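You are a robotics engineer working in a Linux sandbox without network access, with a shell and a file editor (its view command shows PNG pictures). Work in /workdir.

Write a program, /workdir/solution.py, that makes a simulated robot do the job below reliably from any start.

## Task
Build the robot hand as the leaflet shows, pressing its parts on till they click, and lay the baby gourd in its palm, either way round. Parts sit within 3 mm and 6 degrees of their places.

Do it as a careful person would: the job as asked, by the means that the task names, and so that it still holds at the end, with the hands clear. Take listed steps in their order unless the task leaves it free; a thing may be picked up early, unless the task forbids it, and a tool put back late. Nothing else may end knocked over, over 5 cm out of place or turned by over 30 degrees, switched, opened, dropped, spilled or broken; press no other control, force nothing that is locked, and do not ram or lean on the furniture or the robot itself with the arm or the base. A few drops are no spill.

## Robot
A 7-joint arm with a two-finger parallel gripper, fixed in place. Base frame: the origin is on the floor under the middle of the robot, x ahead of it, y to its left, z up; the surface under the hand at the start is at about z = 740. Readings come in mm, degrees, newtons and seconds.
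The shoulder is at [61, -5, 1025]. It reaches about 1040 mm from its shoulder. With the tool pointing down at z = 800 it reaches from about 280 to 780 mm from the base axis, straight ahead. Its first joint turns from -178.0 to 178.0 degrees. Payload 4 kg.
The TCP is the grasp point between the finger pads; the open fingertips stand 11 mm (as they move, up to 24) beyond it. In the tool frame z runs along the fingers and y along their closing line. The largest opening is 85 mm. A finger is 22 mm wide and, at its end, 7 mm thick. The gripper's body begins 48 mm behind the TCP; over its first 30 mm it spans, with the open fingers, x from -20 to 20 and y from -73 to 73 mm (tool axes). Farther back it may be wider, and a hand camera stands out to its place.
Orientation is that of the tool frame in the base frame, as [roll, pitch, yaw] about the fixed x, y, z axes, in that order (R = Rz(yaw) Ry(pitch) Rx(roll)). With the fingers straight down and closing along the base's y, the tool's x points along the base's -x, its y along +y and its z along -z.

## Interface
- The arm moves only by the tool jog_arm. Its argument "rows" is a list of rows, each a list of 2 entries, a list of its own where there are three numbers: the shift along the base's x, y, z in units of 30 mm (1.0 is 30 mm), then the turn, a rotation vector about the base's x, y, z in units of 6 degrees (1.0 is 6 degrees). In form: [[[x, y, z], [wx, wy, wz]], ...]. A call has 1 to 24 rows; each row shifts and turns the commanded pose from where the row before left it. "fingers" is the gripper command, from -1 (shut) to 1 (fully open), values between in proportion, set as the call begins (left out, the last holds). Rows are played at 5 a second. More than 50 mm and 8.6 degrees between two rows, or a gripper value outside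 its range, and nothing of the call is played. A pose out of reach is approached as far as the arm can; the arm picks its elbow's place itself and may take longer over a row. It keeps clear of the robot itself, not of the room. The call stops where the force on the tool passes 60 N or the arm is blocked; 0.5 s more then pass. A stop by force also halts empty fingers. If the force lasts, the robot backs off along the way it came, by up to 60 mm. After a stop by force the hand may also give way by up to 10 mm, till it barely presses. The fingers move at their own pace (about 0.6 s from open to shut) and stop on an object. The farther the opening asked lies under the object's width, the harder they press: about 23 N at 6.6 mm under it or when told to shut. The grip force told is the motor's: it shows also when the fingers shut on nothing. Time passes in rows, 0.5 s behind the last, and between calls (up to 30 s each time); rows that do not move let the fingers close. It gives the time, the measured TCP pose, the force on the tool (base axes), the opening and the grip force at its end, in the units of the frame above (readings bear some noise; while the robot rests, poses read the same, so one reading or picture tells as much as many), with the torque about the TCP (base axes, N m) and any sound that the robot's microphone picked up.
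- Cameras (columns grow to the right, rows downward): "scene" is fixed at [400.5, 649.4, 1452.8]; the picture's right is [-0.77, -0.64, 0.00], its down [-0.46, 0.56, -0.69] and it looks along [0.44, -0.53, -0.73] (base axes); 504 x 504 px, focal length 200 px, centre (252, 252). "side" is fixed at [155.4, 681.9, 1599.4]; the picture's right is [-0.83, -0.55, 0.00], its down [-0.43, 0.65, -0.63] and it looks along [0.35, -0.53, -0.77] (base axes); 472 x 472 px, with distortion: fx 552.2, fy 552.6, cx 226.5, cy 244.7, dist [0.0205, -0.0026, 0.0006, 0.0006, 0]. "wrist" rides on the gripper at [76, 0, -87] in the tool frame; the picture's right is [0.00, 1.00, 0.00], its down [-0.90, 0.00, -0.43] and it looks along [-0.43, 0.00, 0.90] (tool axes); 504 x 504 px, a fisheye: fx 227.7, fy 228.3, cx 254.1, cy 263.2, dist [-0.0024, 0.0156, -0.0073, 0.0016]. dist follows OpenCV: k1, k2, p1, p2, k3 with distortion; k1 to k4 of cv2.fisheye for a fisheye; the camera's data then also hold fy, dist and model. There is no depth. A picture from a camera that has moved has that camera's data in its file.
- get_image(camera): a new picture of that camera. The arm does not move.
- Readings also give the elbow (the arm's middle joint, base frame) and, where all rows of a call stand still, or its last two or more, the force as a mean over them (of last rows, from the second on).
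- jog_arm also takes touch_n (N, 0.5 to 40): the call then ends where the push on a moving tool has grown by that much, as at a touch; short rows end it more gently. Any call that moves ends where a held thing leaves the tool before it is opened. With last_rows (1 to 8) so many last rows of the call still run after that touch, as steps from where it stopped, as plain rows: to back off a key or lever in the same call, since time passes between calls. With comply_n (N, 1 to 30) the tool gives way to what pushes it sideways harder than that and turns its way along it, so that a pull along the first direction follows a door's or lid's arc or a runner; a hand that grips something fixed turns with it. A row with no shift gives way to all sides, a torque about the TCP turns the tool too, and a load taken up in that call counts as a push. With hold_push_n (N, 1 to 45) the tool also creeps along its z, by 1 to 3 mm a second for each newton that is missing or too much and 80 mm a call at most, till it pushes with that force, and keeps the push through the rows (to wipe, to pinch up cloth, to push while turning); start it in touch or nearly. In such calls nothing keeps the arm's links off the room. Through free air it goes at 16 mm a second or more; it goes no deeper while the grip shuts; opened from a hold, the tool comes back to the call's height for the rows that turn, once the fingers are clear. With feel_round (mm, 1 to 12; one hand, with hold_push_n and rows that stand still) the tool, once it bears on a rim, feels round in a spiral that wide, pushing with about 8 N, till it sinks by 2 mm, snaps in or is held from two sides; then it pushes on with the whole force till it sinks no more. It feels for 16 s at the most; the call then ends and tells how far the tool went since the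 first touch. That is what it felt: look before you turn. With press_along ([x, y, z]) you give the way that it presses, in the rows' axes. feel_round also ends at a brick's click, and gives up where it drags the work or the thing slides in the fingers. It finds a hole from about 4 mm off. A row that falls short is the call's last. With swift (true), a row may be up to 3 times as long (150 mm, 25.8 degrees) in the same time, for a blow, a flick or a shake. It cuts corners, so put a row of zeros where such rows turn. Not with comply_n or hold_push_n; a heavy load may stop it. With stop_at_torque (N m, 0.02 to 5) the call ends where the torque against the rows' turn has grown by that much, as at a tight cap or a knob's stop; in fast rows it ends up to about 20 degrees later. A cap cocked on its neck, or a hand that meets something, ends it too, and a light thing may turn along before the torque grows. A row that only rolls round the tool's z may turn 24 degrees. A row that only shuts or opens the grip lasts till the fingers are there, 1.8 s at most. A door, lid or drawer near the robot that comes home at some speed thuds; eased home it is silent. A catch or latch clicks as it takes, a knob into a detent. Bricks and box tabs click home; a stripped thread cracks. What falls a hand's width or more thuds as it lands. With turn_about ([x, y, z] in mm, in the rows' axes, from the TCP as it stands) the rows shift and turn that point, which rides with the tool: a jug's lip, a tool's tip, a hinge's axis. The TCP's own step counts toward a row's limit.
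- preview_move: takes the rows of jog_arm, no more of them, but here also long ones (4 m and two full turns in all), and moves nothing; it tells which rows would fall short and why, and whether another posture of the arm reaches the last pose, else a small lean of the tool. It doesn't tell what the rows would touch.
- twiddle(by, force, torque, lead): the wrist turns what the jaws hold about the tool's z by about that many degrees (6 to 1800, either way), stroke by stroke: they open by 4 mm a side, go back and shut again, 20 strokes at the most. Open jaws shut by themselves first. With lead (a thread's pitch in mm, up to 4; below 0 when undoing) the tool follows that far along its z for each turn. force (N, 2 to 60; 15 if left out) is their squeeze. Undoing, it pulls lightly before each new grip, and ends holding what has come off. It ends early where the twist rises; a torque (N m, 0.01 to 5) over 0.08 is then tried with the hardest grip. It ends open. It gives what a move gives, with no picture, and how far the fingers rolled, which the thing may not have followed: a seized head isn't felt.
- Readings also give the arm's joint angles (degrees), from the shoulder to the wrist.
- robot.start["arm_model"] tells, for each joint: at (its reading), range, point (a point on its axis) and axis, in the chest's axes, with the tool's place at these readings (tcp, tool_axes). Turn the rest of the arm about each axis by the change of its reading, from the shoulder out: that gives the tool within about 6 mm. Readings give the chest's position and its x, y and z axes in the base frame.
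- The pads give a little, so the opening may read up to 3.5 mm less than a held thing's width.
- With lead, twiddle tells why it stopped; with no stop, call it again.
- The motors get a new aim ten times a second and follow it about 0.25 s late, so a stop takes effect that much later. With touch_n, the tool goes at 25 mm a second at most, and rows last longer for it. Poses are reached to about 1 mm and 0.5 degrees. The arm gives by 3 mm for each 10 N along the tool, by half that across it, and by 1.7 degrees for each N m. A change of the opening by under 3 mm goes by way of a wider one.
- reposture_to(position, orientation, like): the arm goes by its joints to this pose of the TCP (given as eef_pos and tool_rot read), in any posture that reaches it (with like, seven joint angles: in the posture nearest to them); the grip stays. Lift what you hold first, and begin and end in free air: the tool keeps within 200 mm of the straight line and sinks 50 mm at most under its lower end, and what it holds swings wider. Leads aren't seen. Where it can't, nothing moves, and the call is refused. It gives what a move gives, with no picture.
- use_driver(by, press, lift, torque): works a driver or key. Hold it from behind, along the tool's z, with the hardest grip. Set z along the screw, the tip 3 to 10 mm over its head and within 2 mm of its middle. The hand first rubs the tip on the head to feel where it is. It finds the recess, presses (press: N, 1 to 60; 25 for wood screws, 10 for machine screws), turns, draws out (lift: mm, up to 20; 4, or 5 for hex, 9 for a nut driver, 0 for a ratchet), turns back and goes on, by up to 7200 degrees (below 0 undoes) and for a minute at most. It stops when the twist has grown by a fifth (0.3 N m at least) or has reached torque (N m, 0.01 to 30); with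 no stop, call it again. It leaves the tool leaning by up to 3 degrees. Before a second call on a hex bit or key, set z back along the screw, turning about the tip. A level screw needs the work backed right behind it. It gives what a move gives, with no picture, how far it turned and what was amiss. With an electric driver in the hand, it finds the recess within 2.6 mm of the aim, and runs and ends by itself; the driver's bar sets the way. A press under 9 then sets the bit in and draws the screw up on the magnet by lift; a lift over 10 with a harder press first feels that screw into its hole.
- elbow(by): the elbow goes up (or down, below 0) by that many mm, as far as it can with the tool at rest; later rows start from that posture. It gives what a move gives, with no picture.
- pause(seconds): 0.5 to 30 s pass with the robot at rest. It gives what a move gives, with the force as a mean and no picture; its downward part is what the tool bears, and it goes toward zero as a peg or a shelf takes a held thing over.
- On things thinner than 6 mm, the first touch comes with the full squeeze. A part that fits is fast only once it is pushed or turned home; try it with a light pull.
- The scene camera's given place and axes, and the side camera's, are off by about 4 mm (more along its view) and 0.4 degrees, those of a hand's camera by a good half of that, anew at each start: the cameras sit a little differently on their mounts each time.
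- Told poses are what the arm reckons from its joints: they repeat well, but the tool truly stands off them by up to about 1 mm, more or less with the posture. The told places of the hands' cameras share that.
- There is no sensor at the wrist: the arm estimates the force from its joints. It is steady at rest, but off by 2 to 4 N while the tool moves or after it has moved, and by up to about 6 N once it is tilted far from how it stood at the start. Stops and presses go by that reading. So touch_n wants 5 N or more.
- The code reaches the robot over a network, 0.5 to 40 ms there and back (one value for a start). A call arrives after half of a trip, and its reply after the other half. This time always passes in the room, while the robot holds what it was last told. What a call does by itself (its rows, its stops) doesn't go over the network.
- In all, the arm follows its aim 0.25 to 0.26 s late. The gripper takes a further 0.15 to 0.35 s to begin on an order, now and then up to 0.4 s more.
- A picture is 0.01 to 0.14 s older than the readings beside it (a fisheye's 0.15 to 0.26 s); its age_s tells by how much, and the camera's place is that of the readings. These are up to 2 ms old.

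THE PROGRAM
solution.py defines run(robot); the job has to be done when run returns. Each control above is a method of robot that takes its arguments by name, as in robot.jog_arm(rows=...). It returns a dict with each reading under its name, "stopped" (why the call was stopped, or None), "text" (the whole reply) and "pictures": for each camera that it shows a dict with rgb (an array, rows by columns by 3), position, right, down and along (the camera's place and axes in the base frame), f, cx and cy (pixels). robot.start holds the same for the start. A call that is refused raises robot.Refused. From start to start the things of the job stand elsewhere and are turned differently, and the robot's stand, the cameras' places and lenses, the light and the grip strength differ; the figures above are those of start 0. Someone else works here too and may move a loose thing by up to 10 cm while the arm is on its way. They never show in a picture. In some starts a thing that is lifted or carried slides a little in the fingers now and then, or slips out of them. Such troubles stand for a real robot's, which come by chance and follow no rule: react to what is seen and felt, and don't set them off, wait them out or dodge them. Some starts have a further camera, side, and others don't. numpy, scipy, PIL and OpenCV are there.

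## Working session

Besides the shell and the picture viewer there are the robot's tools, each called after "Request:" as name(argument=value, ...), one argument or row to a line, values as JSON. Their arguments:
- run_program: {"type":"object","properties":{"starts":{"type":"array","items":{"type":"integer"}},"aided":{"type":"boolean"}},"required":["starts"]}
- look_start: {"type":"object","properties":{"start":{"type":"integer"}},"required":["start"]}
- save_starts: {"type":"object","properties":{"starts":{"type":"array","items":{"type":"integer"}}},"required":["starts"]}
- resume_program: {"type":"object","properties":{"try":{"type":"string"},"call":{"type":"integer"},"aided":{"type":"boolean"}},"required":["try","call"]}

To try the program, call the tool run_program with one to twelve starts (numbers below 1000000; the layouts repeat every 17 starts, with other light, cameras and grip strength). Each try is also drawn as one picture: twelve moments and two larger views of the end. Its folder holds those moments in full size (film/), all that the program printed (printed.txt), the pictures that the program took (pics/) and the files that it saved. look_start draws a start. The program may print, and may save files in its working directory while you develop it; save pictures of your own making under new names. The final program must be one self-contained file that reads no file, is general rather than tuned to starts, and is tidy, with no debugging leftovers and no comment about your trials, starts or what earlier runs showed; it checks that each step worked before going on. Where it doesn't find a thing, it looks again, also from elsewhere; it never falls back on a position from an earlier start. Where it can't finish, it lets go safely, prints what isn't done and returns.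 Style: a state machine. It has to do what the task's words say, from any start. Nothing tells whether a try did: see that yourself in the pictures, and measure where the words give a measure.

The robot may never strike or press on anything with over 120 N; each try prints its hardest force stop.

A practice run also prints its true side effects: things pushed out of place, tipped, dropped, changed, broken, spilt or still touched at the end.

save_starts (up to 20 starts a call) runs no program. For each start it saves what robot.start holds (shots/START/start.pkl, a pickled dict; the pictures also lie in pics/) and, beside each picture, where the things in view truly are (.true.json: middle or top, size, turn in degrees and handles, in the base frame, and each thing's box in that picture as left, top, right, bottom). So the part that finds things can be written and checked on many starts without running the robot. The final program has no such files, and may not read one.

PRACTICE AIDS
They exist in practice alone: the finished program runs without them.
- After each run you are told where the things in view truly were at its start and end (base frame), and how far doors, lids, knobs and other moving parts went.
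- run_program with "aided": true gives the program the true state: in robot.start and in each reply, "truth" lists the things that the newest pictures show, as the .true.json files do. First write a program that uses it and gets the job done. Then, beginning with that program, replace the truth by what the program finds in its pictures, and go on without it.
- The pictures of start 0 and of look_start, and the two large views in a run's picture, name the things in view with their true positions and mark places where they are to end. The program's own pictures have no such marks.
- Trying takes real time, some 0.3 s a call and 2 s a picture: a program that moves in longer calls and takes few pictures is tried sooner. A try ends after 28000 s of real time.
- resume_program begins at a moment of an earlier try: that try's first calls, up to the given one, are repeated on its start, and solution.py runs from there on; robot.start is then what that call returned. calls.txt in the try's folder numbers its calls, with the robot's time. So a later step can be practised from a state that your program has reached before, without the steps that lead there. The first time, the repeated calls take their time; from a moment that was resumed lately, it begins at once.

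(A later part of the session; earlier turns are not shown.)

```bash
cd /workdir && cat src/72_arm.py src/75_plan.py
```

```text
# ---------------------------------------------------------------------------
# Driving the arm
# ---------------------------------------------------------------------------

ROW_SHIFT, ROW_TURN, ROWS_PER_CALL = 30.0, 6.0, 24
STILL = [[0.0, 0.0, 0.0], [0.0, 0.0, 0.0]]
HIGH_Z = 1130.0
STIFFNESS = np.array([6.0, 6.0, 2.5])


class Setback(Exception):
    """A step did not go as planned."""


class Arm:
    def __init__(self, robot):
        self.robot, self.reading = robot, robot.start
        self.mount = CAMERA_MOUNT
        self.sounds = []

    @property
    def pose(self):
        pose = shift(self.reading["eef_pos"])
        pose[:3, :3] = Rotation.from_euler("xyz", self.reading["tool_rot"], degrees=True).as_matrix()
        return pose

    @property
    def opening(self):
        return float(np.clip(self.reading["grip_width"], 0, FULL_OPENING))

    @property
    def force(self):
        return np.array(self.reading["ft_force"], float)

    @property
    def spin(self):
        return self.reading["joint angles"][6]

    @property
    def is_twisted(self):
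        """Whether the arm has strayed from the posture that the plans count on."""
        joints = self.reading["joint angles"]
        return abs(joints[2]) > 100 or abs(joints[4]) > 120

    def jog(self, rows, opening=None, **options):
        """Plays the rows; tells whether they ran to their end."""
        if opening is not None:
            options["fingers"] = float(np.clip(2 * opening / FULL_OPENING - 1, -1, 1))
        for first in range(0, len(rows), ROWS_PER_CALL):
            self.reading = self.robot.jog_arm(rows=rows[first:first + ROWS_PER_CALL], **options)
            self.sounds += re.findall(r"snap|pop", " ".join(re.findall(r"heard:.*", self.reading["text"])))
            if self.reading["stopped"]:
                return False
        return True

    def follow(self, poses, speed=230.0, rest=0, **options):
        """Goes through the poses on straight lines (mm a second), then rests for so many rows."""
        rows = []
        for a, b in zip([self.pose, *poses], poses):
            step, rotation = b[:3, 3] - a[:3, 3], turn_between(a, b)
            count = int(np.ceil(max(np.linalg.norm(step) * 5 / speed, np.linalg.norm(rotation) / 8.5) - 1e-4))
            rows += [[(step / count / ROW_SHIFT).tolist(), (rotation / count / ROW_TURN).tolist()]
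                     for _ in range(count)]
        return self.jog(rows + [STILL] * rest, **options)

    def settle(self, pose):
        """Creeps up to a nearby pose till the readings agree with it."""
        for _ in range(3):
            error = (pose - self.pose)[:3, 3] * (1, 1, 0.5)
            if np.linalg.norm(error) < 0.7 and gap(self.pose, pose)[1] < 0.8:
                break
            self.follow([pose], rest=2)

    def set_fingers(self, opening):
        self.jog([STILL] * 5, opening)

    def push_down(self):
        """Presses down, feeling round a little, till there is a click or the tool sinks no more."""
        self.jog([STILL] * 3, hold_push_n=14, feel_round=1.5, press_along=[0, 0, -1])

    def edge_on(self, step, count):
        """Shuts the fingers and goes on by small steps till there is a click, or the force is high enough for one."""
        snaps = self.sounds.count("snap")
        self.set_fingers(0)
        for _ in range(count):
            if self.sounds.count("snap") == snaps and np.linalg.norm(self.force) < 13:
                self.follow([shift(step) @ self.pose], rest=2)

    def ease_off(self):
        """Gives way to the force on the tool, so that the arm doesn't spring when the fingers open."""
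        if np.linalg.norm(self.force) > 5:
            self.follow([shift(self.force / STIFFNESS) @ self.pose], rest=1)

    def rise_to_ready(self):
        """Goes high above the table and takes the elbow-up posture that the plans count on."""
        pose = self.pose
        self.follow([drawn_in(shift(0, 0, HIGH_Z - pose[2, 3]) @ pose)])
        azimuth = bearing(pose[:3, 3] - SHOULDER)
        ready = from_polar(azimuth, 430, HIGH_Z)
        self.reading = self.robot.reposture_to(
            position=ready[:3, 3].tolist(),
            orientation=Rotation.from_matrix(ready[:3, :3]).as_euler("xyz", degrees=True).tolist(),
            like=[float(azimuth), 18, 0, 72, 0, 90, 0])

    def look(self):
        """A wrist picture; the arm has to be at rest."""
        picture = self.robot.get_image(camera="wrist")["pictures"]["wrist"]
        return View(picture, self.pose, self.opening, self.mount)


# ---------------------------------------------------------------------------
# Choosing how to take a part and where to put it
# ---------------------------------------------------------------------------

STEEPEST_TILT = 56.0
ROCKING_LEAN = 18.0     # let go at this lean, a part settles on its foot
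HOVER = 50.0
GOURD_SWERVE = 2.0
RUB_GAP = 8.0

# A hold's tool pose is in the part's frame, a grasp's in the base frame. A plan's target is the
# part's pose when it is let go: in the stand's frame if the plan is final, else in the base frame.
Hold = namedtuple("Hold", "grip tool cost")
Grasp = namedtuple("Grasp", "hold tool opening cost")
Plan = namedtuple("Plan", "grasp target final")


@lru_cache(maxsize=None)
def holds_of(kind):
    holds = []
    for grip in kind.grips:
        across = -UP if abs(grip.axis[2]) < 0.9 else (1, 0, 0)
        for side, pitch, depth in itertools.product((1, -1), range(0, 360, 10), grip.depths):
            tool = (frame(side * np.array(grip.axis), across, grip.point) @ turn(0, pitch, 0)
                    @ shift(0, 0, depth - tip_reach(grip.width)))
            holds.append(Hold(grip, tool, grip.cost + 0.25 * (grip.depths[0] - depth)))
    return holds


def points_down(tool):
    return -tool[2, 2] > np.cos(np.radians(STEEPEST_TILT))


def tool_cost(tool):
    return strain(tool) + (angle_between(tool[:3, 2], -UP) / 35) ** 2 if points_down(tool) else np.inf


def backed_off(tool, distance):
    """The tool moved upward, as steeply as it can go without either finger nearing what is between them."""
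    return shift(distance * unit(UP - tool[:3, 1] * tool[2, 1])) @ tool


def room_for_fingers(room, tool, opening, besides):
    """The gripper's least clearance on its way down to a pose; below 0 if it would touch the ground."""
    points = gripper_points(round(opening))
    if room.height_over_ground(apply(tool, points)) < 1.5:
        return -1.0
    least = 12.0
    for distance in (0, 15, 30, HOVER):
        least = room.clearance(apply(backed_off(tool, distance), points), besides, least)
        if least < 0:
            break
    return least


def bites(shape, tool, width):
    """Whether both pads reach well over a part's sides; the tool pose is in the part's frame."""
    patch = np.array([(x, 0, tip_reach(width) - z) for x in (-7.5, -4, 0, 4, 7.5) for z in (3.5, 7, 12)])
    return all(shape.distance(apply(tool, patch + (0, side * (width / 2 - 4), 0)), 1) < 0 for side in (-1, 1))


def grasp_with(room, thing, hold, tool):
    """The best opening with which the fingers get round a thing at this tool pose, if any."""
    shape, width = thing.kind.shape, hold.grip.width
    if (not bites(shape, inverse(thing.pose) @ tool, width)
            or shape.distance(apply(hold.tool, gripper_points(round(width + 4))), 2) < 0.8
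            or room.height_over_ground(apply(tool, gripper_points(round(width)))) < 1.5):
        return None
    options = []
    for opening in {min(width + extra, FULL_OPENING) for extra in (8, 14, 22, 30)}:
        own = shape.distance(apply(inverse(thing.pose) @ tool, gripper_points(round(opening))), 6)
        if own > 0.8:
            sideways = (opening - width) / 2 if gap(tool, thing.pose @ hold.tool)[1] < 1 else own
            options.append((min(sideways, 7, room_for_fingers(room, tool, opening, thing)), -opening))
    slack, opening = max(options, default=(0, 0))
    return Grasp(hold, tool, -opening, hold.cost + tool_cost(tool) + 0.4 * (7 - slack)) if slack > 1.5 else None


def grasps_of(thing):
    """Tool poses that would take a thing, cheapest first. Askew ones turn it as the fingers shut."""
    options = []
    for hold in holds_of(thing.kind):
        square = thing.pose @ hold.tool
        if square[2, 2] > -0.3:
            continue
        skews = [angle * UP for angle in (0, -14, 14, -28, 28)] + [angle * square[:3, 0] for angle in (-14, 14)]
        for skew in skews:
            tool = nudged(square, np.hstack([0, 0, 0, skew]), apply(thing.pose, hold.grip.point))
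            cost = hold.cost + tool_cost(tool) + np.linalg.norm(skew) / 5
            if cost < np.inf:
                options.append((cost, hold, tool))
    return sorted(options, key=lambda option: option[0])


def mountings(room, kind, seat):
    """The holds in which a part can be brought to its seat, each with its cost and the part's pose there."""
    yaws = (0, 180) if kind.reversible or kind is GOURD else (0,)
    rolls = (0, -5, 5, -10, 10, -30, 30) if kind is GOURD else (0,)
    bed = next((thing for thing in room.mounted if thing.kind is PAD), None)
    options = []
    for yaw, roll, hold in itertools.product(yaws, rolls, holds_of(kind)):
        pitch = abs(angle_between(hold.tool[:3, 0], UP) - 90)
        if hold.grip.cost or hold.cost > 1 or pitch > 22 or hold.tool[2, 2] > 0:
            continue
        target = seat @ yawed(yaw) @ kind.rests[0] @ turn(roll, 0, 0)
        tool = target @ hold.tool
        fingers = apply(tool, gripper_points(round(hold.grip.width + 6)))
        if tool_cost(tool) < np.inf and (slack := room.clearance(fingers, bed, 6)) > 2:
            options.append((hold.cost + tool_cost(tool) + abs(roll) / 8 - 0.6 * slack, hold, target, pitch))
    least_pitch = min((option[3] for option in options), default=0)
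    return [option[:3] for option in options if option[3] < least_pitch + 6]


def free_spots(room, thing, count=5):
    """Open, even places within easy reach."""
    spots = Grid(SHOULDER, 640, 20.0).points(TABLE_Z).reshape(-1, 3)
    radius = np.linalg.norm((spots - SHOULDER)[:, :2], axis=1)
    size = thing.kind.shape.radius
    usable = (abs(radius - 500) < 140) & (room.table.outside(spots) < -size - 40)
    for plank in room.planks:
        usable &= (plank.outside(spots) > size + 15) | (plank.outside(spots) < -min(size + 55, 95))
    spots, radius = spots[usable], radius[usable]
    space = np.min([Outline(other.corners[:, :2]).outside(spots) for other in room.things if other is not thing], 0)
    detour = sum(np.linalg.norm(spots - end.centre, axis=1) for end in (thing, room.stand))
    cost = detour / 400 + abs(radius - 520) / 100 + np.maximum(0, size + 70 - space) / 12
    return spread_out(spots[np.argsort(cost)], 70, count)


def berths(room, thing, rest, onward_holds):
    """Poses in which a thing could be set down and taken up again in one of the holds, with their costs."""
    shape, found = thing.kind.shape, []
    for rank, spot in enumerate(free_spots(room, thing)):
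        for yaw in range(0, 360, 20):
            pose = room.lowered(shape, shift(spot) @ yawed(yaw) @ rest @ shift(-shape.centre))
            onward = min((tool_cost(pose @ hold.tool) for hold in onward_holds), default=0)
            if onward < np.inf and room.clearance(apply(pose, shape.skin), thing) > 15:
                found.append((onward + 0.4 * rank, pose))
    return found


def best_berth(room, thing, hold, options):
    ranked = [(cost + tool_cost(pose @ hold.tool), pose) for cost, pose in options]
    for cost, pose in sorted(ranked, key=lambda option: option[0])[:12]:
        if cost < np.inf and all(room_for_fingers(room, pose @ hold.tool, opening, thing) > 8
                                 for opening in (hold.grip.width, release_opening(hold))):
            return cost, pose
    return np.inf, None


def release_opening(hold):
    return min(hold.grip.width + 20, FULL_OPENING)


def is_among(tool, tools):
    return any(np.less(gap(tool, other), (12, 25)).all() for other in tools)


def plan_mounting(room, thing, options, avoid=()):
    """A way to take a thing straight to its seat."""
    plans = []
    for cost, hold, target in options:
        tool = thing.pose @ hold.tool
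        if tool_cost(tool) < 4 and not is_among(tool, avoid) and (grasp := grasp_with(room, thing, hold, tool)):
            plans.append((cost + grasp.cost, Plan(grasp, inverse(room.stand.pose) @ target, True)))
    return min(plans, key=lambda plan: plan[0])[1] if plans else None


def turning_holds(kind, before, after):
    """The holds that keep the gripper off the table with the part lying on it in either way."""
    def clears(pose, hold):
        tool = pose @ hold.tool
        ground = apply(pose, kind.shape.corners)[:, 2].min()
        return points_down(tool) and apply(tool, gripper_points(round(hold.grip.width)))[:, 2].min() > ground + 2

    return [hold for hold in holds_of(kind) if clears(before, hold) and clears(after, hold)]


def plan_fetching(room, thing, onward_holds, avoid=()):
    """A way to stand a thing upright in the open, or else to lay it there so that it can be stood up next."""
    options = [option for option in grasps_of(thing) if not is_among(option[2], avoid)]
    as_it_lies = max(thing.kind.rests, key=lambda rest: rest[2, :3] @ thing.pose[2, :3])
    upright = thing.kind.rests[0]
    aims = [(upright, onward_holds), (upright, ())]
    if as_it_lies is not upright:
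        rocking = turn(ROCKING_LEAN * unit(turn_between(upright, as_it_lies)))
        aims += [(rocking, ()), (as_it_lies, turning_holds(thing.kind, as_it_lies, rocking))]
    for rest, holds in aims:
        places = berths(room, thing, rest, holds)
        best_cost, best = np.inf, None
        for cost, hold, tool in options:
            if cost > best_cost - 1:
                break
            if points_down(rest @ hold.tool) and (grasp := grasp_with(room, thing, hold, tool)):
                berth_cost, berth = best_berth(room, thing, hold, places)
                total = berth_cost + max(cost, grasp.cost)
                if total < best_cost:
                    best_cost, best = total, Plan(grasp, berth, False)
        if best:
            return best
    return None


def plan_putting_back(room, thing, grasp, held):
    """A way to set down a thing that is in the fingers: upright if that can be, else as it hangs in them."""
    hold = Hold(grasp.hold.grip, inverse(held), 0)
    for rest in (thing.kind.rests[0], FINGERS_DOWN @ held):
        _, berth = best_berth(room, thing, hold, berths(room, thing, shift(-rest[:3, 3]) @ rest, ()))
        if berth is not None:
            return Plan(grasp._replace(hold=hold), berth, False)
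    return None


def side_holds(kind, overlap, heights):
    """Holds from the side, with the pads' corners so far over a part of a digit; shut, if they stand off it."""
    holds = []
    for (grip, across), side, pitch, height in itertools.product(
            (kind.grips[:2], kind.grips[1::-1]), (1, -1), (-46, -38, -30, 30, 38, 46), heights):
        way, reach = np.sign(pitch), tip_reach(grip.width if overlap > 0 else 0)
        middle = frame(side * np.array(grip.axis), -UP, (*grip.point[:2], height))
        tool = (middle @ shift(way * (overlap - across.width / 2), 0, 0) @ turn(0, pitch, 0)
                @ shift(-way * PAD_HALF_WIDTH, 0, -reach))
        holds.append(Hold(grip, tool, 2 * grip.cost + abs(height - heights[0]) / 4 + (abs(pitch) < 35) * overlap / 7))
    return holds


def plan_nip(room, thing):
    """A way to pinch a mounted part from the side, clear of the parts on top of it."""
    grasps = [grasp_with(room, thing, hold, thing.pose @ hold.tool) for hold in side_holds(thing.kind, 7, (12, 15))
              if tool_cost(thing.pose @ hold.tool) < np.inf]
    return min(filter(None, grasps), key=lambda grasp: grasp.cost, default=None)


def plan_rub(room, thing):
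    """A way to bring the shut fingers beside a mounted motor, which sits too low to be pinched from the side."""
    grasps = []
    for hold in side_holds(thing.kind, -RUB_GAP, (20,)):
        tool = thing.pose @ hold.tool
        if tool_cost(tool) < np.inf and (slack := room_for_fingers(room, tool, 0, None)) > 2:
            grasps.append(Grasp(hold, tool, 0, tool_cost(tool) - 0.3 * slack))
    return min(grasps, key=lambda grasp: grasp.cost, default=None)
```

```bash
cd /workdir && cat src/25_kit.py src/60_recognise.py
```

```text
# ---------------------------------------------------------------------------
# The kit. A part's frame has its origin in the middle of its underside and, once
# the part is mounted, the axes of the stand: x across the palm, y toward the fingers.
# ---------------------------------------------------------------------------

HALF_DEPTH, FOOT_HEIGHT, PEG_HEIGHT = 11.6, 8.0, 6.6
PLATE_TOP, PALM_TOP = 15.5, 52.0
PALM_MIDDLE = (0.0, 22.0)
FINGER_PEGS, THUMB_PEG = [(-44.0, 70.0), (0.0, 70.0), (44.0, 70.0)], (-22.0, -26.0)


def face_mark(half_x, side, low, high, colour):
    """A patch on a front or back face; low and high are its (distance from the middle, height)."""
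    corners = [(x * half_x, side * y, z) for x, (y, z) in ((-1, low), (1, low), (1, high), (-1, high))]
    return corners, (0, side * (high[1] - low[1]), low[0] - high[0]), colour


THUMB_STRIPES = [face_mark(11.5, side, (12.1, 1), (12.1, 7), "orange") for side in (-1, 1)]


def link_shape(half_x, height, lean, colour, hub_colour, marks=()):
    knee, top = rectangle(half_x, HALF_DEPTH, FOOT_HEIGHT), rectangle(half_x, HALF_DEPTH, height, y=lean)
    solids = [Solid(box(half_x, HALF_DEPTH, 0, FOOT_HEIGHT), colour), Solid(knee + top, colour),
              Solid(box(half_x - 5.9, 4, height, height + PEG_HEIGHT, y=lean), "metal")]
    hubs = [([(side * (half_x + 0.5), lean / 2 + y, 15.3 + z) for y, z in 7.1 * ring(12)], (side, 0, 0), hub_colour)
            for side in (-1, 1)]
    socket = (rectangle(half_x - 5.1, 4.8, -0.1), -UP, "black")
    return Shape(solids, [*hubs, socket, *marks])


def upper_link_shape(half_x, way, hub_colour, marks=()):
    sensor = face_mark(0.65 * half_x, way, (12.4, 9), (16.1, 20), "pale")
    return link_shape(half_x, 23, 5 * way, "grey", hub_colour, [sensor, *marks])


def tip_shape(half_x, way, marks=()):
    sections = [(0, 1.0, 11.85, 0, 0.45), (8, 1.0, 11.85, 0, 0.45), (19, 0.98, 11.4, 2.9, 0.55),
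                (26, 0.82, 9.95, 5.9, 0.65), (30, 0.61, 7.6, 6.6, 0.75), (32, 0.28, 3.4, 5.0, 0.75)]
    circle = ring(16) / abs(ring(16)).max()
    corners = [(x * width * half_x, y * half_y + way * lean, z) for z, width, half_y, lean, power in sections
               for x, y in np.sign(circle) * abs(circle) ** power]
    sensor = face_mark(0.64 * half_x, way, (13.4, 9), (15.2, 21), "pale")
    return Shape([Solid(corners, "black", round_=True)], [sensor, *marks])


def board_shape():
    chips = [(rectangle(4, 4, 3.0, 25 * i, 9 * j), UP, "black") for i in (-1, 1) for j in (-1, 1)]
    return Shape([Solid(box(35.4, 17.3, 0, 2.4), "green"), Solid(box(9, 9, 2.4, 17.2), "metal")], chips)


def cover_shape():
    return Shape([Solid(box(35.4, 17.4, 0, 4), "metal"), Solid(box(41.9, 22.8, 4, 7.7), "metal"),
                  Solid(box(22.6, 4.7, 7.7, 16.6), "metal")], spacing=4.0)


def pad_shape():
    return Shape([Solid(prism(37.9, [(0, 0), (side * 21.9, 0), (side * 21.9, 22.2), (0, 13.5)]), "pale")
                  for side in (-1, 1)], spacing=4.0)


def gourd_shape():
    """The origin is its centre of mass, and the stem is at +x."""
    sections = [(-69, 8), (-65, 16.6), (-56, 24.3), (-40, 26.2), (-15, 25.7), (10, 24.3),
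                (35, 22), (58, 22.6), (70, 18.9), (78, 9.5), (82, 4)]
    return Shape([Solid([(x, *(radius * p)) for x, radius in sections[first:last] for p in ring(12)], "green", True)
                  for first, last in ((0, 7), (6, 11))], spacing=6.0, fuzz=1.8)


def stand_shape():
    outline = [(-63.8, -18), (-50, -40.7), (36, -40.7), (63.8, 2), (63.8, 80), (59, 84.8), (-59, 84.8), (-63.8, 80)]
    solids = [Solid(box(79.7, 89.5, 0, PLATE_TOP), "grey"),
              Solid([(x, y, z) for x, y in outline for z in (PLATE_TOP, PALM_TOP + 0.4)], "grey"),
              Solid(box(29.2, 3.25, PLATE_TOP, 64.3, y=-80.75), "metal"),
              Solid(box(8.5, 4, PALM_TOP + 0.4, PALM_TOP + PEG_HEIGHT, *THUMB_PEG), "metal")]
    solids += [Solid(box(6, 4, PALM_TOP + 0.4, PALM_TOP + PEG_HEIGHT, *peg), "metal") for peg in FINGER_PEGS]
    solids += [Solid([(x, y, 39.3 + z) for x, z in radius * ring(16) for y in ends], "metal", round_=True)
               for radius, ends in ((17.1, (-40.7, -64.7)), (22.7, (-64.7, -77.5)))]
    screws = [(-54, 33.5, 52.8), (-54, -8.4, 52.8), (54, 33.5, 52.8), (28, -28.5, 52.8),
              (-65, -76, 17.2), (65, -76, 17.2)]
    marks = [([(x + u, y + v, z) for u, v in 2.6 * ring(6)], UP, "metal") for x, y, z in screws]
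    marks += [(rectangle(36, 18, PALM_TOP + 0.4, *PALM_MIDDLE), UP, "black")]
    return Shape(solids, marks, spacing=6.0, hollow=Solid(box(36, 18, 30, 100, *PALM_MIDDLE)))


def leaflet_shape():
    """The leaflet on its prop. The origin is the middle of its lower edge; it leans back along x."""
    return Shape([Solid([(x, y, z) for y in (-210, 210) for x, z in ((0, 0), (152, 264), (188, 0))], "paper")],
                 spacing=14.0)


# Two opposite faces: the line across them, their distance, a point between them, how far
# past that point the fingertips may go (best first), and how much this grip is disliked.
Grip = namedtuple("Grip", "axis width point depths cost")


class Kind:
    """A sort of part. It is mounted in a grip of no cost, from its entry height above its seat.

    Its rests are the ways in which it can lie on the table, the right way up first.
    """

    def __init__(self, name, shape, grips=(), entry=0.0, reversible=False, clicks=True, rests=(np.eye(4),)):
        self.name, self.shape, self.grips, self.entry = name, shape, grips, entry
        self.reversible, self.clicks, self.rests = reversible, clicks, rests


def digit_kind(name, shape, width, lean):
    """A part of a finger or the thumb, whose top stands off its foot by lean along y."""
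    slant, depths = 2.8 * lean, (8, 5, 2, 0)
    grips = [Grip((1, 0, 0), width, (0, 0.4 * lean, 13), depths, 0),
             Grip(turn(-slant, 0, 0)[:3, 1], 24 + abs(lean) / 4, (0, 0.55 * lean, 16), depths, 0.5),
             Grip((0, 0, 1), 32, (0, 0.7 * lean, 16), depths, 4)]
    rests = [np.eye(4), turn(0, 90, 0), turn(0, -90, 0), turn(slant + 90, 0, 0), turn(slant - 90, 0, 0)]
    return Kind(name, shape, grips, entry=11, reversible=lean == 0, rests=rests)


BOARD = Kind("driver board", board_shape(), entry=25, reversible=True,
             grips=[Grip((1, 0, 0), 18, (0, 0, 11), (6, 3, 0), 0), Grip((0, 1, 0), 18, (0, 0, 11), (6, 3, 0), 0.5)])
COVER = Kind("palm cover", cover_shape(), entry=7, reversible=True,
             grips=[Grip((0, 1, 0), 12, (0, 0, 13), (3, 1.5, 0, -1.5, -3), 0),
                    Grip((0, 1, 0), 46, (0, 0, 6), (3, 0, -2), 2),
                    *(Grip((1, 0, 0), 46, (0, y, 13), (1, 0, -1, -2, -3), 1) for y in (-4, 4))])
PAD = Kind("palm pad", pad_shape(), entry=13, reversible=True, clicks=False,
           grips=[Grip((0, 1, 0), 44, (0, 0, 12), (7, 4, 1, -2), 0), Grip((1, 0, 0), 76, (0, 0, 8), (5, 2, -1), 3)])
FINGER = [
    digit_kind("finger motor", link_shape(11.6, 24, 0, "black", "metal"), 24, 0),
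    digit_kind("finger lower link", link_shape(11.6, 25, 4, "metal", "black"), 24, 4),
    digit_kind("finger upper link", upper_link_shape(11.6, -1, "metal"), 24, -5),
    digit_kind("finger tip", tip_shape(11.9, -1), 24, -4.3),
]
THUMB = [
    digit_kind("thumb motor", link_shape(14.7, 24, 0, "black", "orange", THUMB_STRIPES), 30, 0),
    digit_kind("thumb lower link", link_shape(14.7, 25, -4, "orange", "black"), 30, -4),
    digit_kind("thumb upper link", upper_link_shape(14.7, 1, "orange", THUMB_STRIPES), 30, 5),
    digit_kind("thumb tip", tip_shape(15.0, 1, THUMB_STRIPES), 30, 4.3),
]
GOURD = Kind("baby gourd", gourd_shape(), entry=70, clicks=False, rests=[turn(0, 2, 0)],
             grips=[Grip(turn(roll, 0, 0)[:3, 1], 49 - x / 8, (x, 0, 0), (5, 2), 0)
                    for roll in (-25, 0, 25) for x in (-22, 0, 22)])
KINDS = [BOARD, COVER, PAD, *FINGER, *THUMB, GOURD]
MOTORS = [FINGER[0], THUMB[0]]
STAND, LEAFLET = Kind("stand", stand_shape()), Kind("leaflet", leaflet_shape())
PLANK_TOP = Shape([Solid(box(155, 105, -0.1, 0), "pale")], spacing=12.0)


# A seat is a pose in the stand's frame. Parts that stand on one another have the same pile.
Step = namedtuple("Step", "kind seat pile")


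def leaflet_steps():
    steps = [Step(kind, shift(PALM_MIDDLE, z), PALM_MIDDLE) for kind, z in ((BOARD, 30.5), (COVER, 48), (PAD, 56))]
    for finger, thumb, outward, z in zip(FINGER, THUMB, (0, 0, 4, -1), (52, 76, 101, 124)):
        steps += [Step(thumb, shift(THUMB_PEG, z) @ shift(0, -outward, 0), THUMB_PEG)]
        steps += [Step(finger, shift(peg, z) @ shift(0, outward, 0), peg) for peg in FINGER_PEGS]
    return steps + [Step(GOURD, shift(PALM_MIDDLE, 95.5), PALM_MIDDLE)]


STEPS = leaflet_steps()


class Thing:
    """Something at a pose. Merits tell how well each kind explained the pictures of it."""

    def __init__(self, kind, pose, merits=None, step=None):
        self.kind, self.pose, self.merits, self.step = kind, pose, merits or {}, step
        self.inspected = False
        self.certain = False    # no other kind or pose explained the pictures nearly as well

    @property
    def centre(self):
        return apply(self.pose, self.kind.shape.centre)

    @property
    def upright(self):
        return tilt_of(self.pose) < (8 if self.kind is GOURD else 3.5)

    @property
    def corners(self):
        return apply(self.pose, self.kind.shape.corners)


# ---------------------------------------------------------------------------
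# Telling what lies at a spot, and how
# ---------------------------------------------------------------------------

# How much each colour class in a picture speaks for a surface. Metal that faces sideways mirrors the table.
LIKENESS = {
    #          table  wood black  grey light orange green
    "black":  (-1.0, -1.0, 1.0, 0.5, -0.3, -0.3, -0.3),
    "grey":   (-1.0, -1.0, 0.5, 1.0, 0.4, -0.3, -0.5),
    "pale":   (-1.0, -0.5, -0.3, 0.8, 1.0, -0.5, -0.5),
    "metal":  (-1.0, -0.8, -0.3, 0.3, 1.0, -0.3, -0.3),
    "mirror": (0.0, 0.0, -0.3, 0.3, 0.7, -0.3, 0.0),
    "orange": (-1.0, -1.0, -0.5, -0.5, -0.5, 1.2, -0.5),
    "green":  (-1.0, -1.0, -0.3, -0.3, -0.3, -0.5, 1.0),
    "paper":  (-9.0, -3.0, 1.0, 1.0, 1.0, 1.0, 1.0),
}
SURFACES = list(LIKENESS)


@lru_cache(maxsize=None)
def skin_of(shape, stride):
    """Every so many points of a shape's faces, with their areas and the numbers of their surfaces."""
    surfaces = np.array([SURFACES.index(colour) for colour in shape.skin_colours[::stride]])
    return np.float32(shape.skin[::stride]), np.float32(shape.skin_areas[::stride] * stride), surfaces


def cast(points, eye, level):
    """Where the sight lines through the points meet a level plane."""
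    return eye + (points - eye) * (eye[2] - level) / np.maximum(eye[2] - points[..., 2:], 20)


def unexplained(view, grid, level, room, known):
    """The colour classes on a level plane; blank where known things show, or the floor."""
    telling = grid.footprint(cast(np.insert(room.table.corners, 2, TABLE_Z, axis=1), view.eye, level))
    for thing in known:
        telling &= ~grid.footprint(cast(thing.corners, view.eye, level), 15 if thing.kind is LEAFLET else 1.5)
    return view.classes(grid.points(level)) * telling[..., None]


class Spot:
    """What some views show round a place, besides the known things."""

    def __init__(self, views, centre, half, cell, room, known):
        self.views, self.level, self.grid = views, centre[2], Grid(centre, half, cell)
        likeness = np.float32(list(LIKENESS.values()))
        self.evidence = [(likeness @ unexplained(view, self.grid, self.level, room, known).reshape(-1, 7).T).ravel()
                         for view in views]

    def scores(self, shape, poses, steps=((0, 0),), stride=1):
        """The area that bears out the shape less that against it, for each pose and shift in cells."""
        skin, areas, surfaces = skin_of(shape, stride)
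        poses = np.float32(poses)
        points = skin @ poses[:, :3, :3].transpose(0, 2, 1) + poses[:, None, :3, 3]
        areas = areas @ poses[:, :3, :3].transpose(0, 2, 1)
        mirrors = (surfaces == SURFACES.index("metal")) & (unit(areas)[..., 2] < 0.6)
        layers = np.where(mirrors, SURFACES.index("mirror"), surfaces) * self.grid.size ** 2
        offsets = np.array(steps) @ (1, self.grid.size)
        total = np.zeros((len(poses), len(offsets)))
        for view, evidence in zip(self.views, self.evidence):
            sight = np.float32(view.eye) - points
            facing = np.einsum("pni,pni->pn", sight, areas)
            pose_ids, point_ids = np.nonzero(facing > 0)
            drop = np.maximum(sight[pose_ids, point_ids, 2], 20)
            weights = facing[pose_ids, point_ids] * (view.eye[2] - self.level) ** 2 / drop ** 3
            cells = self.grid.cells(cast(points[pose_ids, point_ids], view.eye, self.level))
            weights *= ((cells >= 0) & (cells < self.grid.size)).all(1)
            index = layers[pose_ids, point_ids] + cells @ (1, self.grid.size)
            for k, offset in enumerate(offsets):
                total[:, k] += np.bincount(pose_ids, weights * evidence.take(index + offset, mode="clip"), len(poses))
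        return total / len(self.views)

    def best_poses(self, shape, poses, count, pitch=3, span=2):
        """The likeliest few of the poses, each shifted to where it fits best, with their scores."""
        steps = pitch * np.array(list(itertools.product(range(-span, span + 1), repeat=2)))
        scores = self.scores(shape, poses, steps, stride=3)
        best = []
        for i in np.argsort(-scores.max(1)):
            if all(np.sum(poses[i][:3, :3] * pose[:3, :3]) < 2.6 for _, pose in best):
                best.append((scores[i].max(), shift(self.grid.cell * steps[scores[i].argmax()], 0) @ poses[i]))
            if len(best) == count:
                break
        return best


def resting_poses(kind, place, room):
    """Ways in which a part may lie at a place: on any of its faces, or leaning on a plank's edge."""
    downhill = room.downhill(place, kind.shape.radius)
    leans = [np.eye(4)]
    if downhill is not None:
        leans += [turn(np.cross(UP, downhill) * rise / kind.shape.radius) for rise in (280, 560)]
    return [room.lowered(kind.shape, shift(place[:2], 0) @ lean @ yawed(yaw) @ rest @ shift(-kind.shape.centre))
            for lean in leans for rest in kind.rests for yaw in range(0, 180 if kind.reversible else 360, 15)]


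def merit(spot, shape, pose):
    borne, whole = edge_support(spot.views, shape, pose)
    return spot.scores(shape, [pose])[0, 0] + 3.0 * (borne - 0.3 * whole)


def levelled(shape, pose):
    """The pose stood upright about the shape's centre."""
    return frame(pose[:3, 1] * (1, 1, 0), UP, apply(pose, shape.centre)) @ shift(-shape.centre)


def fit_resting(views, kind, guess, room):
    """Fits a part from a guess. Gives its pose, and a penalty if it could hardly rest like that."""
    shape = kind.shape
    pose = fit_edges(views, shape, guess, (3, 2, 1.5), FLAT_STEPS)
    pose = fit_edges(views, shape, pose, (1.5, 1.2, 1, 0.8))
    if kind is GOURD:
        return frame(np.cross(UP, pose[:3, 0]), pose[:3, 2], pose[:3, 3]), 0.0
    if tilt_of(pose) < (30 if room.is_even(apply(pose, shape.edge_points)) else 3):
        return fit_edges(views, shape, room.lowered(shape, levelled(shape, pose)), (1.5, 1, 0.8), FLAT_STEPS), 0.0
    hovering = abs(room.lowered(shape, pose)[2, 3] - pose[2, 3])
    return pose, 20 * max(0, hovering - 2) + 5 * max(0, angle_between(pose[2, :3], guess[2, :3]) - 7)


def recognise(spot, seeds, room):
    """The thing that best explains a spot. The seeds give a place for each kind to be tried."""
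    guesses = [(score, kind, pose) for kind, place in seeds.items()
               for score, pose in spot.best_poses(kind.shape, resting_poses(kind, place, room), 8)]
    guesses.sort(key=lambda guess: -guess[0])
    fits = []
    for _, kind, guess in guesses[:20]:
        pose, penalty = fit_resting(spot.views, kind, guess, room)
        fits.append((merit(spot, kind.shape, pose) - penalty, kind, pose))
    fits.sort(key=lambda fit: fit[0])
    thing = Thing(*fits[-1][1:], {kind: value for value, kind, _ in fits})
    thing.certain = not any(value > 0.97 * fits[-1][0] for value, kind, pose in fits
                            if kind is not thing.kind or (gap(pose, thing.pose)[1] > 45 and not kind.reversible))
    recognise.fits = fits; thing.fits = fits
    return thing


def views_of_place(views, place, count=5):
    """The nearest views that show all round a place."""
    rim = place + np.insert(22 * ring(8), 2, 0, axis=1)
    return sorted((view for view in views if view.shows(rim).all()),
                  key=lambda view: np.linalg.norm(view.eye - place))[:count]


def filled_cells(views, grid, room):
    """The cells of a grid in which nearly all views agree that something unknown stands."""
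    filled = np.zeros((grid.size, grid.size), bool)
    for level in TABLE_Z + np.array([8, 16, 25, 34]):
        seen = foreign = 0
        for view in views:
            classes = unexplained(view, grid, level, room, room.things)
            nearness = (300 / np.linalg.norm(grid.points(level) - view.eye, axis=-1)) ** 2
            seen, foreign = seen + classes.sum(-1) * nearness, foreign + classes[..., BLACK:].sum(-1) * nearness
        filled |= foreign > 0.7 * seen + 0.15
    for thing in room.things:
        filled &= ~grid.footprint(thing.corners, 4)
    return filled & (room.table.outside(grid.points(0)) < -6)


def find_parts(views, grid, room):
    """The things that the views show on the table within a grid, besides those that the room knows."""
    filled = filled_cells(views, grid, room)
    found = []
    while (regions := grid.regions(filled, 12)) and len(found) < 40:
        region = regions[0]
        area = len(region) * grid.cell ** 2
        seeds = {kind: densest(region, kind.shape.radius) for kind in KINDS
                 if kind in FINGER + THUMB or area > 0.6 * kind.shape.radius ** 2}
        centre = np.append(np.mean(list(seeds.values()), 0), TABLE_Z + 20)
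        near = views_of_place(views, centre)
        filled &= ~grid.footprint(seeds[FINGER[0]][None], 14)
        if len(near) < 2:
            continue
        half = max(np.linalg.norm(place - centre[:2]) + kind.shape.radius for kind, place in seeds.items()) + 25
        thing = recognise(Spot(near, centre, half, 1.0, room, room.things + found), seeds, room)
        if thing.merits[thing.kind] > 200:
            found.append(thing)
            filled &= ~grid.footprint(thing.corners, 8)
    return found


def presence(view, thing, room):
    """How well one view bears out a loose thing where it is believed to be: about 1 at best, below 0 if not at all."""
    shape = thing.kind.shape
    others = [other for other in (room.stand, room.leaflet, *room.mounted) if other is not thing]
    spot = Spot([view], thing.centre, 1.6 * shape.radius, 1.5, room, others)
    score = spot.scores(shape, [thing.pose])[0, 0]
    spot.evidence = [abs(evidence) for evidence in spot.evidence]
    return (score + 20) / (spot.scores(shape, [thing.pose])[0, 0] + 20)


def confirm_pose(view, earlier_views, thing, room):
    """A thing's pose refined with one more view, or None if that view shows it to have moved."""
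    shape, blockers = thing.kind.shape, [other for other in room.things if other is not thing]
    alone = fit_edges([view], shape, thing.pose, (3, 2, 1.5, 1), FLAT_STEPS, blockers)
    if (presence(view, thing, room) < 0.3 or np.greater(gap(alone, thing.pose), (3.5, 6)).any()
            or edge_share([view], shape, alone, blockers) < 0.5 * edge_share(earlier_views, shape, thing.pose, blockers)):
        return None
    return fit_edges([*earlier_views, view], shape, thing.pose, (1.5, 1, 0.8), FLAT_STEPS, blockers)


def update_room(views, grid, room):
    """Forgets the loose things that the views show to be gone, and adds those that are new."""
    def is_gone(thing):
        near = views_of_place(views, thing.centre, 3)
        return len(near) > 1 and np.mean([presence(view, thing, room) for view in near]) < -0.1

    room.loose = [thing for thing in room.loose if not is_gone(thing)]
    found = find_parts(views, grid, room)
    room.loose += found
    return found


def densest(places, radius):
    """The middle of the thickest cluster, of about that radius, among the places."""
    some = places[::len(places) // 150 + 1]
    near = np.linalg.norm(some[:, None] - places, axis=2) < radius
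    return places[near[near.sum(1).argmax()]].mean(0)


def map_table(views, room):
    """Finds the table, its planks, the leaflet and the stand in views from high up."""
    grid = Grid((450, 0), 1150, 4.0)
    classes = blended_classes(views, grid.points(PLANK_Z - 3))
    tables = grid.regions(classes[..., TABLE] + classes[..., WOOD] > 0.6, 20)
    if not tables:
        return
    room.table = Outline(tables[0])
    inside = room.table.outside(grid.points(0)) < -8
    room.planks = [find_plank(views, places) for places in grid.regions(inside & (classes[..., WOOD] > 0.5), 16)
                   if len(places) > 1000]
    dark = classes[..., BLACK] + classes[..., GREY]
    for places in grid.regions(cv2.blur(classes[..., LIGHT] * inside, (15, 15)) > 0.4, 80)[:1]:
        room.leaflet = find_leaflet(views, places, room)
        inside &= ~grid.footprint(room.leaflet.corners)
    for places in grid.regions(cv2.blur(dark * inside, (25, 25)) > 0.55, 40)[:1]:
        room.place_stand(find_stand(views, places.mean(0), room))


def find_plank(views, places):
    centre, (width, height), angle = cv2.minAreaRect(np.float32(places))
    pose = shift(centre, PLANK_Z) @ yawed(angle + 90 * (height > width))
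    pose = fit_edges(views, PLANK_TOP, pose, (16, 12, 8, 5, 3, 3), FLAT_STEPS)
    return Outline(apply(pose, PLANK_TOP.corners)[:, :2])


def find_leaflet(views, places, room):
    shape, centre = LEAFLET.shape, np.append(places.mean(0), TABLE_Z)
    spot = Spot(views, centre, 600, 4.0, room, [])
    poses = [shift(centre) @ yawed(bearing(centre) + yaw) @ shift(-120, 0, 0) for yaw in range(-60, 61, 3)]
    pose = spot.best_poses(shape, poses, 1, pitch=4, span=9)[0][1]
    pose = spot.best_poses(shape, [pose @ yawed(yaw) for yaw in range(-6, 7)], 1, pitch=1, span=6)[0][1]
    return Thing(LEAFLET, fit_edges(views, shape, pose, (12, 8, 5, 3), FLAT_STEPS))


def find_stand(views, place, room):
    shape = STAND.shape
    spot = Spot(views, np.append(place, TABLE_Z + 30), 200, 2.0, room, [])
    guesses = spot.best_poses(shape, [shift(place, TABLE_Z) @ yawed(yaw) for yaw in range(0, 360, 6)], 4, 2, 7)
    poses = [fit_edges(views, shape, pose, (8, 6, 4, 3, 2), FLAT_STEPS) for _, pose in guesses]
    return max(poses, key=lambda pose: edge_support(views, shape, pose)[0])


def calibrate(views, pose, blockers=()):
    """The wrist camera's mount and the stand's pose that together fit views of it from all round."""
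    mount, drift = CAMERA_MOUNT, np.zeros(9)
    stiffness = np.array([0.1, 0.1, 0.1, 3, 3, 3, 300, 300, 300])
    for reach in (4, 3, 2, 1.5, 1, 0.8, 0.8):
        pivot = pose[:3, 3]
        normal, pull = np.diag(stiffness), -stiffness * drift
        for view in views:
            view.remount(mount)
            match = EdgeMatch(view, STAND.shape, pose, reach, blockers)
            to_base = np.kron(np.eye(2), view.tool[:3, :3])
            rows = np.hstack([match.jacobian(pivot) @ FLAT_STEPS, -match.jacobian(view.eye) @ to_base])
            normal = normal + rows.T * match.weights() @ rows
            pull = pull + rows.T * match.weights() @ match.offsets
        step = np.linalg.solve(normal, pull)
        drift[3:] += step[3:]
        pose, mount = nudged(pose, FLAT_STEPS @ step[:3], pivot), nudged(mount, step[3:], mount[:3, 3])
    return mount, pose
```

```bash
cd /workdir && cat dev/snd.py; python3 dev/snd.py runs/01[23]_* 2>&1 | cut -c1-260 | head -30; ls runs | tail -30; cat dev/sub.py dev/tail.py
```

```text
import sys,re,glob
for f in sys.argv[1:]:
    st=None; out=[]
    for l in open(f+'/log.txt'):
        m=re.match(r'(\w+) \[(\d+) left',l)
        if m: st=m.group(1),m.group(2)
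        h=re.search(r'heard: ([a-z, ]+?)( stopped|$)',l)
        if 'hold_push_n' in l or h: out.append(f"{st[1]}{dict(press='',push_home='h',clamp_home='c').get(st[0],st[0])}:{''.join(w[0] for w in h.group(1).split()) if h else '-'}")
    print(f[5:],' '.join(out)[:420])
012_start0 20:s 19:s 18:- 17:s 16:s 15:s 14:s 13:sp 12:s 11:s 10:s 9:s 8:s 7:s 6:s 5:sp 4:s 3:s 2:s
012_start5 20:s 19:s 18:- 17:s 16:s 15:s 14:s 13:sp 12:s 11:s 10:s 9:s 8:s 7:s 6:s 5:sp 4:s 3:s 2:s
013_start1 20:s 19:s 18:- 17:s 16:s 15:s 14:s 13:sp 12:s 11:s 10:s 9:sp 8:s 7:s 6:s 5:sps 4:s 3:s 2:s
013_start10 20:s 19:s 18:- 17:s 16:s 15:s 14:s 13:sp 12:s 11:s 10:s 9:s 8:s 7:s
013_start11 20:s 19:s 18:- 17:s 16:s 15:s 14:s 13:sp 12:s 11:s 10:s 9:s 8:s 7:s 6:s 5:s 4:s 3:s 2:s
013_start14 20:s 19:s 18:- 17:s 16:s 15:s 14:s 13:sp 12:s 11:s 10:s 9:sps 8:s 7:s 6:s 5:sps 4:s 3:s 2:s
013_start15 20:s 19:s 18:- 17:s 16:s 15:s 14:s 13:sp 12:s 11:- 11:s 11:pp 11:s 11:s 11:- 11:pp 11:s 11:s 11:- 11:pp 11:ss 11:- 11:p 11:s 11:pp
013_start16 20:s 19:s 18:- 17:s 16:s 15:s 14:s 13:sp 12:s 11:s 10:s 9:s 8:s 7:s 6:s 5:sp 4:s 3:s 2:s
013_start2 20:s 19:s 18:- 17:s 16:s 15:s 14:s 13:sp 12:s 11:s 10:s 9:s 8:s 7:s 6:s 6:p 6:s 6:p 6:s 6:p 6:s 6:p 6:s 6:p 6:s 6:p
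013_start3 20:s 19:s 18:- 17:s 16:s 15:s 14:s 13:sp 12:s 11:s 10:s 9:s 8:s 7:s 6:s 5:sp 4:s 3:s 2:s
017_start23
018_start23
019_start23
020_start15
020_start2
020_start21
020_start23
020_start24
020_start25
020_start26
020_start27
021_start23
022_start23
023_start23
024_start23
025_start23
026_start15
026_start2
026_start24
026_start25
026_start27
026_start5
027_start2
028_start2
029_start18
029_start20
029_start22
029_start26
029_start30
029_start33
def sub(p,*pairs):
    s=open('/workdir/'+p).read()
    for a,b in pairs:
        assert s.count(a)==1,(p,a,s.count(a)); s=s.replace(a,b)
    open('/workdir/'+p,'w').write(s)
def between(p,a,b,new):
    s=open('/workdir/'+p).read(); i=s.index(a); j=s.index(b,i) if b else len(s)
    open('/workdir/'+p,'w').write(s[:i]+new+s[j:])


# ---- development logging (not part of the final program)
import pickle as _pk, time as _tm, traceback as _tb
_LOG=open('log.txt','w'); _REC=open('rec.pkl','wb'); _B=[None]; _N=[0]; _ST=['']; _T0=_tm.time(); _NC=[0]
np.set_printoptions(precision=1,suppress=True,linewidth=200)
def _log(*a): print(*a,file=_LOG,flush=True)
def _sn(k): return ''.join(w[0] for w in k.name.split()[:2])
def _th(t): return None if t is None else (t.kind.name,t.pose.copy(),{k.name:v for k,v in t.merits.items()})
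class _Robot:
    def __init__(s,r): s.r=r; s.start=r.start; s.Refused=r.Refused
    def __getattr__(s,n):
        def call(**kw):
            l=getattr(s.r,n)(**kw); b=_B[0]; _NC[0]+=1
            if n=='get_image':
                p=dict(l['pictures'][kw['camera']]); p['rgb']=cv2.imencode('.png',p['rgb'],[cv2.IMWRITE_PNG_COMPRESSION,1])[1]; R=b.room
                _pk.dump(dict(n=_N[0],state=_ST[0],picture=p,tool=b.arm.pose,opening=b.arm.opening,mount=b.arm.mount,truth=l.get('truth'),part=_th(b.part),held=b.held,target=b.target if b.plan else None,
                   stand=_th(R.stand),leaflet=_th(R.leaflet),loose=[_th(t) for t in R.loose],mounted=[_th(t) for t in R.mounted],table=R.table and R.table.corners,planks=[q.corners for q in R.planks]),_REC); _REC.flush()
                _log(f'      #{_NC[0]} pic',_N[0]); _N[0]+=1
            elif 'eef_pos' in l:
                ex=[x[:90] for x in l['text'].split('\n') if x.split(':')[0] not in ('time','eef_pos','tool_rot','ft_force','wrist_torque','grip_width','grip_force','joint angles','elbow','chest position','chest axes',"joints allow a turn about the tool's z of",'mean force')]
                _log(f'      #{_NC[0]}',len(kw.get('rows',[])),{k:(round(v,2) if isinstance(v,float) else v) for k,v in kw.items() if k in('fingers','touch_n','hold_push_n')} or '',l['time'],l['eef_pos'],l['tool_rot'],'F',l['ft_force'],'w',l['grip_width'],'J',[round(j) for j in l['joint angles']],*ex)
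            return l
        return call
def _wrap(n):
    f=getattr(Builder,n)
    def g(s):
        _B[0]=s; _ST[0]=n; _log(f'{n} [{len(s.steps)} left] t={s.arm.reading["time"]} real={_tm.time()-_T0:.0f} cpu={_tm.process_time():.0f}')
        r=f(s); p=s.part
        if n=='survey': _log('   ->',len(s.room.loose),[(_sn(t.kind),*t.centre[:2].round().astype(int).tolist(),round(tilt_of(t.pose))) for t in s.room.loose])
        if n=='inspect' and p: _log('   ->',p.kind.name,p.centre,'yaw',round(bearing(p.pose[:3,0]),1),'tilt',round(tilt_of(p.pose),1),[(_sn(k),int(m),round(gap(q,p.pose)[1])) for m,k,q in getattr(p,'fits',[])[::-1][:5]],'loose',len(s.room.loose))
        if n=='search_stand': _log('   ->',p and (p.kind.name,apply(inverse(s.room.stand.pose),p.centre),round(tilt_of(p.pose))),np.array(sorted([100*v for v,_ in find_fallen.fits])[::-1][:12]).round())
        if n in('present',) and s.held is not None: _log('   -> slip',np.array(gap(s.plan.grasp.hold.tool@s.held,np.eye(4))))
        if n=='make_plan' and s.plan: g_=s.plan.grasp; _log('   ->','FINAL' if s.plan.final else 'FETCH','axis',np.array(g_.hold.grip.axis),'holdcost',g_.hold.cost,'tilt',round(angle_between(g_.tool[:3,2],-UP)),'skew',round(gap(g_.tool,p.pose@g_.hold.tool)[1]),'open',g_.opening,'cost',round(g_.cost,1),'target',s.target[:3,3],'tilt',round(angle_between((s.target@g_.hold.tool)[:3,2],-UP)))
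        return r
    setattr(Builder,n,g)
for _n in 'overview calibrate survey choose inspect make_plan pick set_down present press clamp_home push_home lay verify recover finish put_back search_stand review make_room firm_up give_up'.split():
    if hasattr(Builder,_n): _wrap(_n)
def run(robot):
    b=Builder(_Robot(robot))
    try: b.run()
    except Exception: _log(_tb.format_exc()); print(_tb.format_exc()[-700:])
    print('left',len(b.steps),'real',round(_tm.time()-_T0),'cpu',round(_tm.process_time()))
```

```bash
cd /workdir && for r in 012_start0 013_start11 013_start14; do grep -n "heard" runs/$r/log.txt | sed -n '7p;11p;15p' | cut -c1-330; done; python3 dev/snd.py runs/020_* runs/029_* | cut -c1-330
```

```text
310:      #229 3 {'hold_push_n': 14} 391.3 [486.6, 82.4, 844.3] [179.9, 0.2, -1.2] F [-0.2, 0.9, 1.8] w 30.0 J [5, 32, -9, 105, 7, 44, -18] the tool went since the first touch: [-0.4, 0.1, -5.7] heard: snap, pop stopped in row 3: it sank and bears again, or is held from two sides; the commanded pose i
470:      #341 3 {'hold_push_n': 14} 566.6 [486.5, 82.5, 869.7] [179.6, 0.1, -0.9] F [-0.2, 0.9, 1.2] w 30.0 J [-3, 31, -20, 103, 14, 49, -25] the tool went since the first touch: [-0.1, 0.2, -0.7] heard: snap stopped in row 3: it sank and bears again, or is held from two sides; the commanded pose i
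592:      #427 3 {'hold_push_n': 14} 693.0 [492.9, 82.4, 892.6] [-180.0, 0.7, -1.4] F [-0.3, 1.0, 1.5] w 30.0 J [-5, 30, -22, 100, 13, 54, -24] the tool went since the first touch: [0.3, -0.1, -5.8] heard: snap, pop stopped in row 3: it sank and bears again, or is held from two sides; the commanded pose i
364:      #269 3 {'hold_push_n': 14} 438.2 [490.6, -43.9, 844.3] [179.9, 0.1, 0.8] F [-2.2, 0.7, 0.8] w 30.0 J [5, 32, 16, 106, -12, 44, 18] the tool went since the first touch: [-0.5, 0.7, -6.2] heard: snap, pop stopped in row 3: it sank and bears again, or is held from two sides; the commanded pose i
499:      #362 3 {'hold_push_n': 14} 585.9 [489.7, -44.1, 869.7] [-179.9, -0.2, 0.8] F [-0.1, 0.3, 0.5] w 30.0 J [5, 29, 16, 105, -10, 47, 17] the tool went since the first touch: [-0.3, -0.2, -0.7] heard: snap stopped in row 3: it sank and bears again, or is held from two sides; the commanded pose i
662:      #477 3 {'hold_push_n': 14} 773.6 [495.7, -44.1, 893.1] [-179.9, 0.4, 0.6] F [-0.9, 0.2, 1.0] w 30.0 J [-5, 27, 1, 101, -1, 52, 7] the tool went since the first touch: [0.7, -0.1, -0.7] heard: snap stopped in row 3: it sank and bears again, or is held from two sides; the commanded pose i
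338:      #251 3 {'hold_push_n': 14} 405.9 [480.3, -74.4, 845.0] [-179.8, 0.0, 5.0] F [-0.7, 1.1, 1.5] w 30.0 J [-28, 34, -26, 106, 20, 45, -4] the tool went since the first touch: [-0.2, 0.1, -1.0] heard: snap, pop stopped in row 3: it sank and bears again, or is held from two sides; the commanded pose i
460:      #337 3 {'hold_push_n': 14} 539.1 [479.8, -74.5, 869.7] [-179.8, 0.3, 4.8] F [-0.1, 0.6, 1.4] w 30.0 J [-26, 30, -22, 104, 14, 48, 2] the tool went since the first touch: [0.6, 0.2, -0.8] heard: snap, pop, snap stopped in row 3: it sank and bears again, or is held from two sides; the commanded pose i
570:      #411 3 {'hold_push_n': 14} 650.9 [485.8, -73.9, 892.9] [179.9, 0.1, 5.0] F [0.8, 0.1, 0.7] w 30.0 J [-26, 29, -23, 102, 14, 52, 2] the tool went since the first touch: [0.1, 0.4, -5.5] heard: snap, pop, snap stopped in row 3: it sank and bears again, or is held from two sides; the commanded pose i
020_start15 20:- 20:s 19:s 18:- 17:s 16:s 15:s 14:s 13h:s 12h:s 11h:s 10h:s 9h:sp 8firm_up:sp 8h:s 7h:s 6h:s 5h:spps 4firm_up:s 4h:s 3h:s 2h:s
020_start2 20:s 19:s 18:- 17:s 16:s 15:s 14:s 13h:s 12h:s 11h:s 10h:s 9h:sp 8firm_up:s 8h:s 7h:s 6h:s 5h:sp 4firm_up:s 4firm_up:p 4firm_up:p 4firm_up:s 4h:s 3h:s 2h:s
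020_start21 20:s 19:s 18:- 17:s 16:s 15:s 14:s 13h:s 12h:s 11h:s 10h:s 9h:sp 8firm_up:s 8h:s 7h:s 6h:s 5h:spp 4firm_up:s 4firm_up:s 4h:s 3h:s 2h:s
020_start23 20:s 19:s 18:- 17:s 16:s 15:s 14:s 13h:s 12h:s 11h:s 10h:s 9h:sp 8firm_up:s 8h:s 7h:s 6h:s 5h:spp 4firm_up:s 4firm_up:s 4h:s 3h:s 2:s
020_start24 20:s 19:s 18:- 17:s 16:s 15:s 14:s 13h:s 12h:s 11h:s 10h:s 9h:sp 8firm_up:s 8h:s 7h:s 6h:s 5h:spp 4firm_up:s 4firm_up:p 4firm_up:s 4h:s 3h:s 2h:s
020_start25 20:s
020_start26 20:s 19:s 18:- 17:s 16:s 15:s 14:s 13h:sp 12firm_up:s 12:s 11h:s 10h:s 9h:sp 8firm_up:sp 8:s 7h:s 6h:s 5h:s 4h:s 3h:s 2h:s
020_start27 20:s 19:s 18:- 17:s 16:s 15:s 14:s 13h:sp 12firm_up:s 12h:s 11h:s 10h:s 9:sp 8firm_up:s 8h:s 7h:s 6h:s 5:p 5h:sp 4firm_up:s 4:s 3h:s 2h:s
029_start18 4:s 3:sp 2firm_up:s 2:sp 1firm_up:s 1:spp 0firm_up:s 0firm_up:p 0firm_up:s 0firm_up:s
029_start20 4:s 3:sp 2firm_up:s 2:sp 1firm_up:p 1firm_up:s 1firm_up:s 1firm_up:p 1firm_up:s 1:sppp 0firm_up:s 0firm_up:s 0firm_up:p 0firm_up:s 0firm_up:p 0firm_up:s 0firm_up:p 0firm_up:s 0firm_up:p 0firm_up:s 0firm_up:p 0firm_up:s 0firm_up:p 0firm_up:s 0firm_up:p 0firm_up:s 0firm_up:p 0firm_up:s 0firm_up:p 0firm_up:s
029_start22 4:s 3:sp 2firm_up:s 2:spp 1firm_up:s 1firm_up:sp 1firm_up:s 1:sp 0firm_up:s
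029_start26 4:s 3:sp 2firm_up:s 2:sp 1firm_up:s 1:sp 0firm_up:s
029_start30 4:s 3:sp 2firm_up:s 2:sp 1firm_up:p 1firm_up:s 1firm_up:s 1:spp 0firm_up:s 0firm_up:p 0firm_up:s 0firm_up:p 0firm_up:s 0firm_up:p 0firm_up:sp 0firm_up:s 0firm_up:s
029_start33 4:s 3:sp 2firm_up:s 2:sp 1firm_up:s 1firm_up:p 4pick:p 4:s 3pick:p 3:- 3:sp 2firm_up:s 2:p 2:s 1firm_up:s 1:spp 0firm_up:s 0firm_up:sp 0firm_up:s
```

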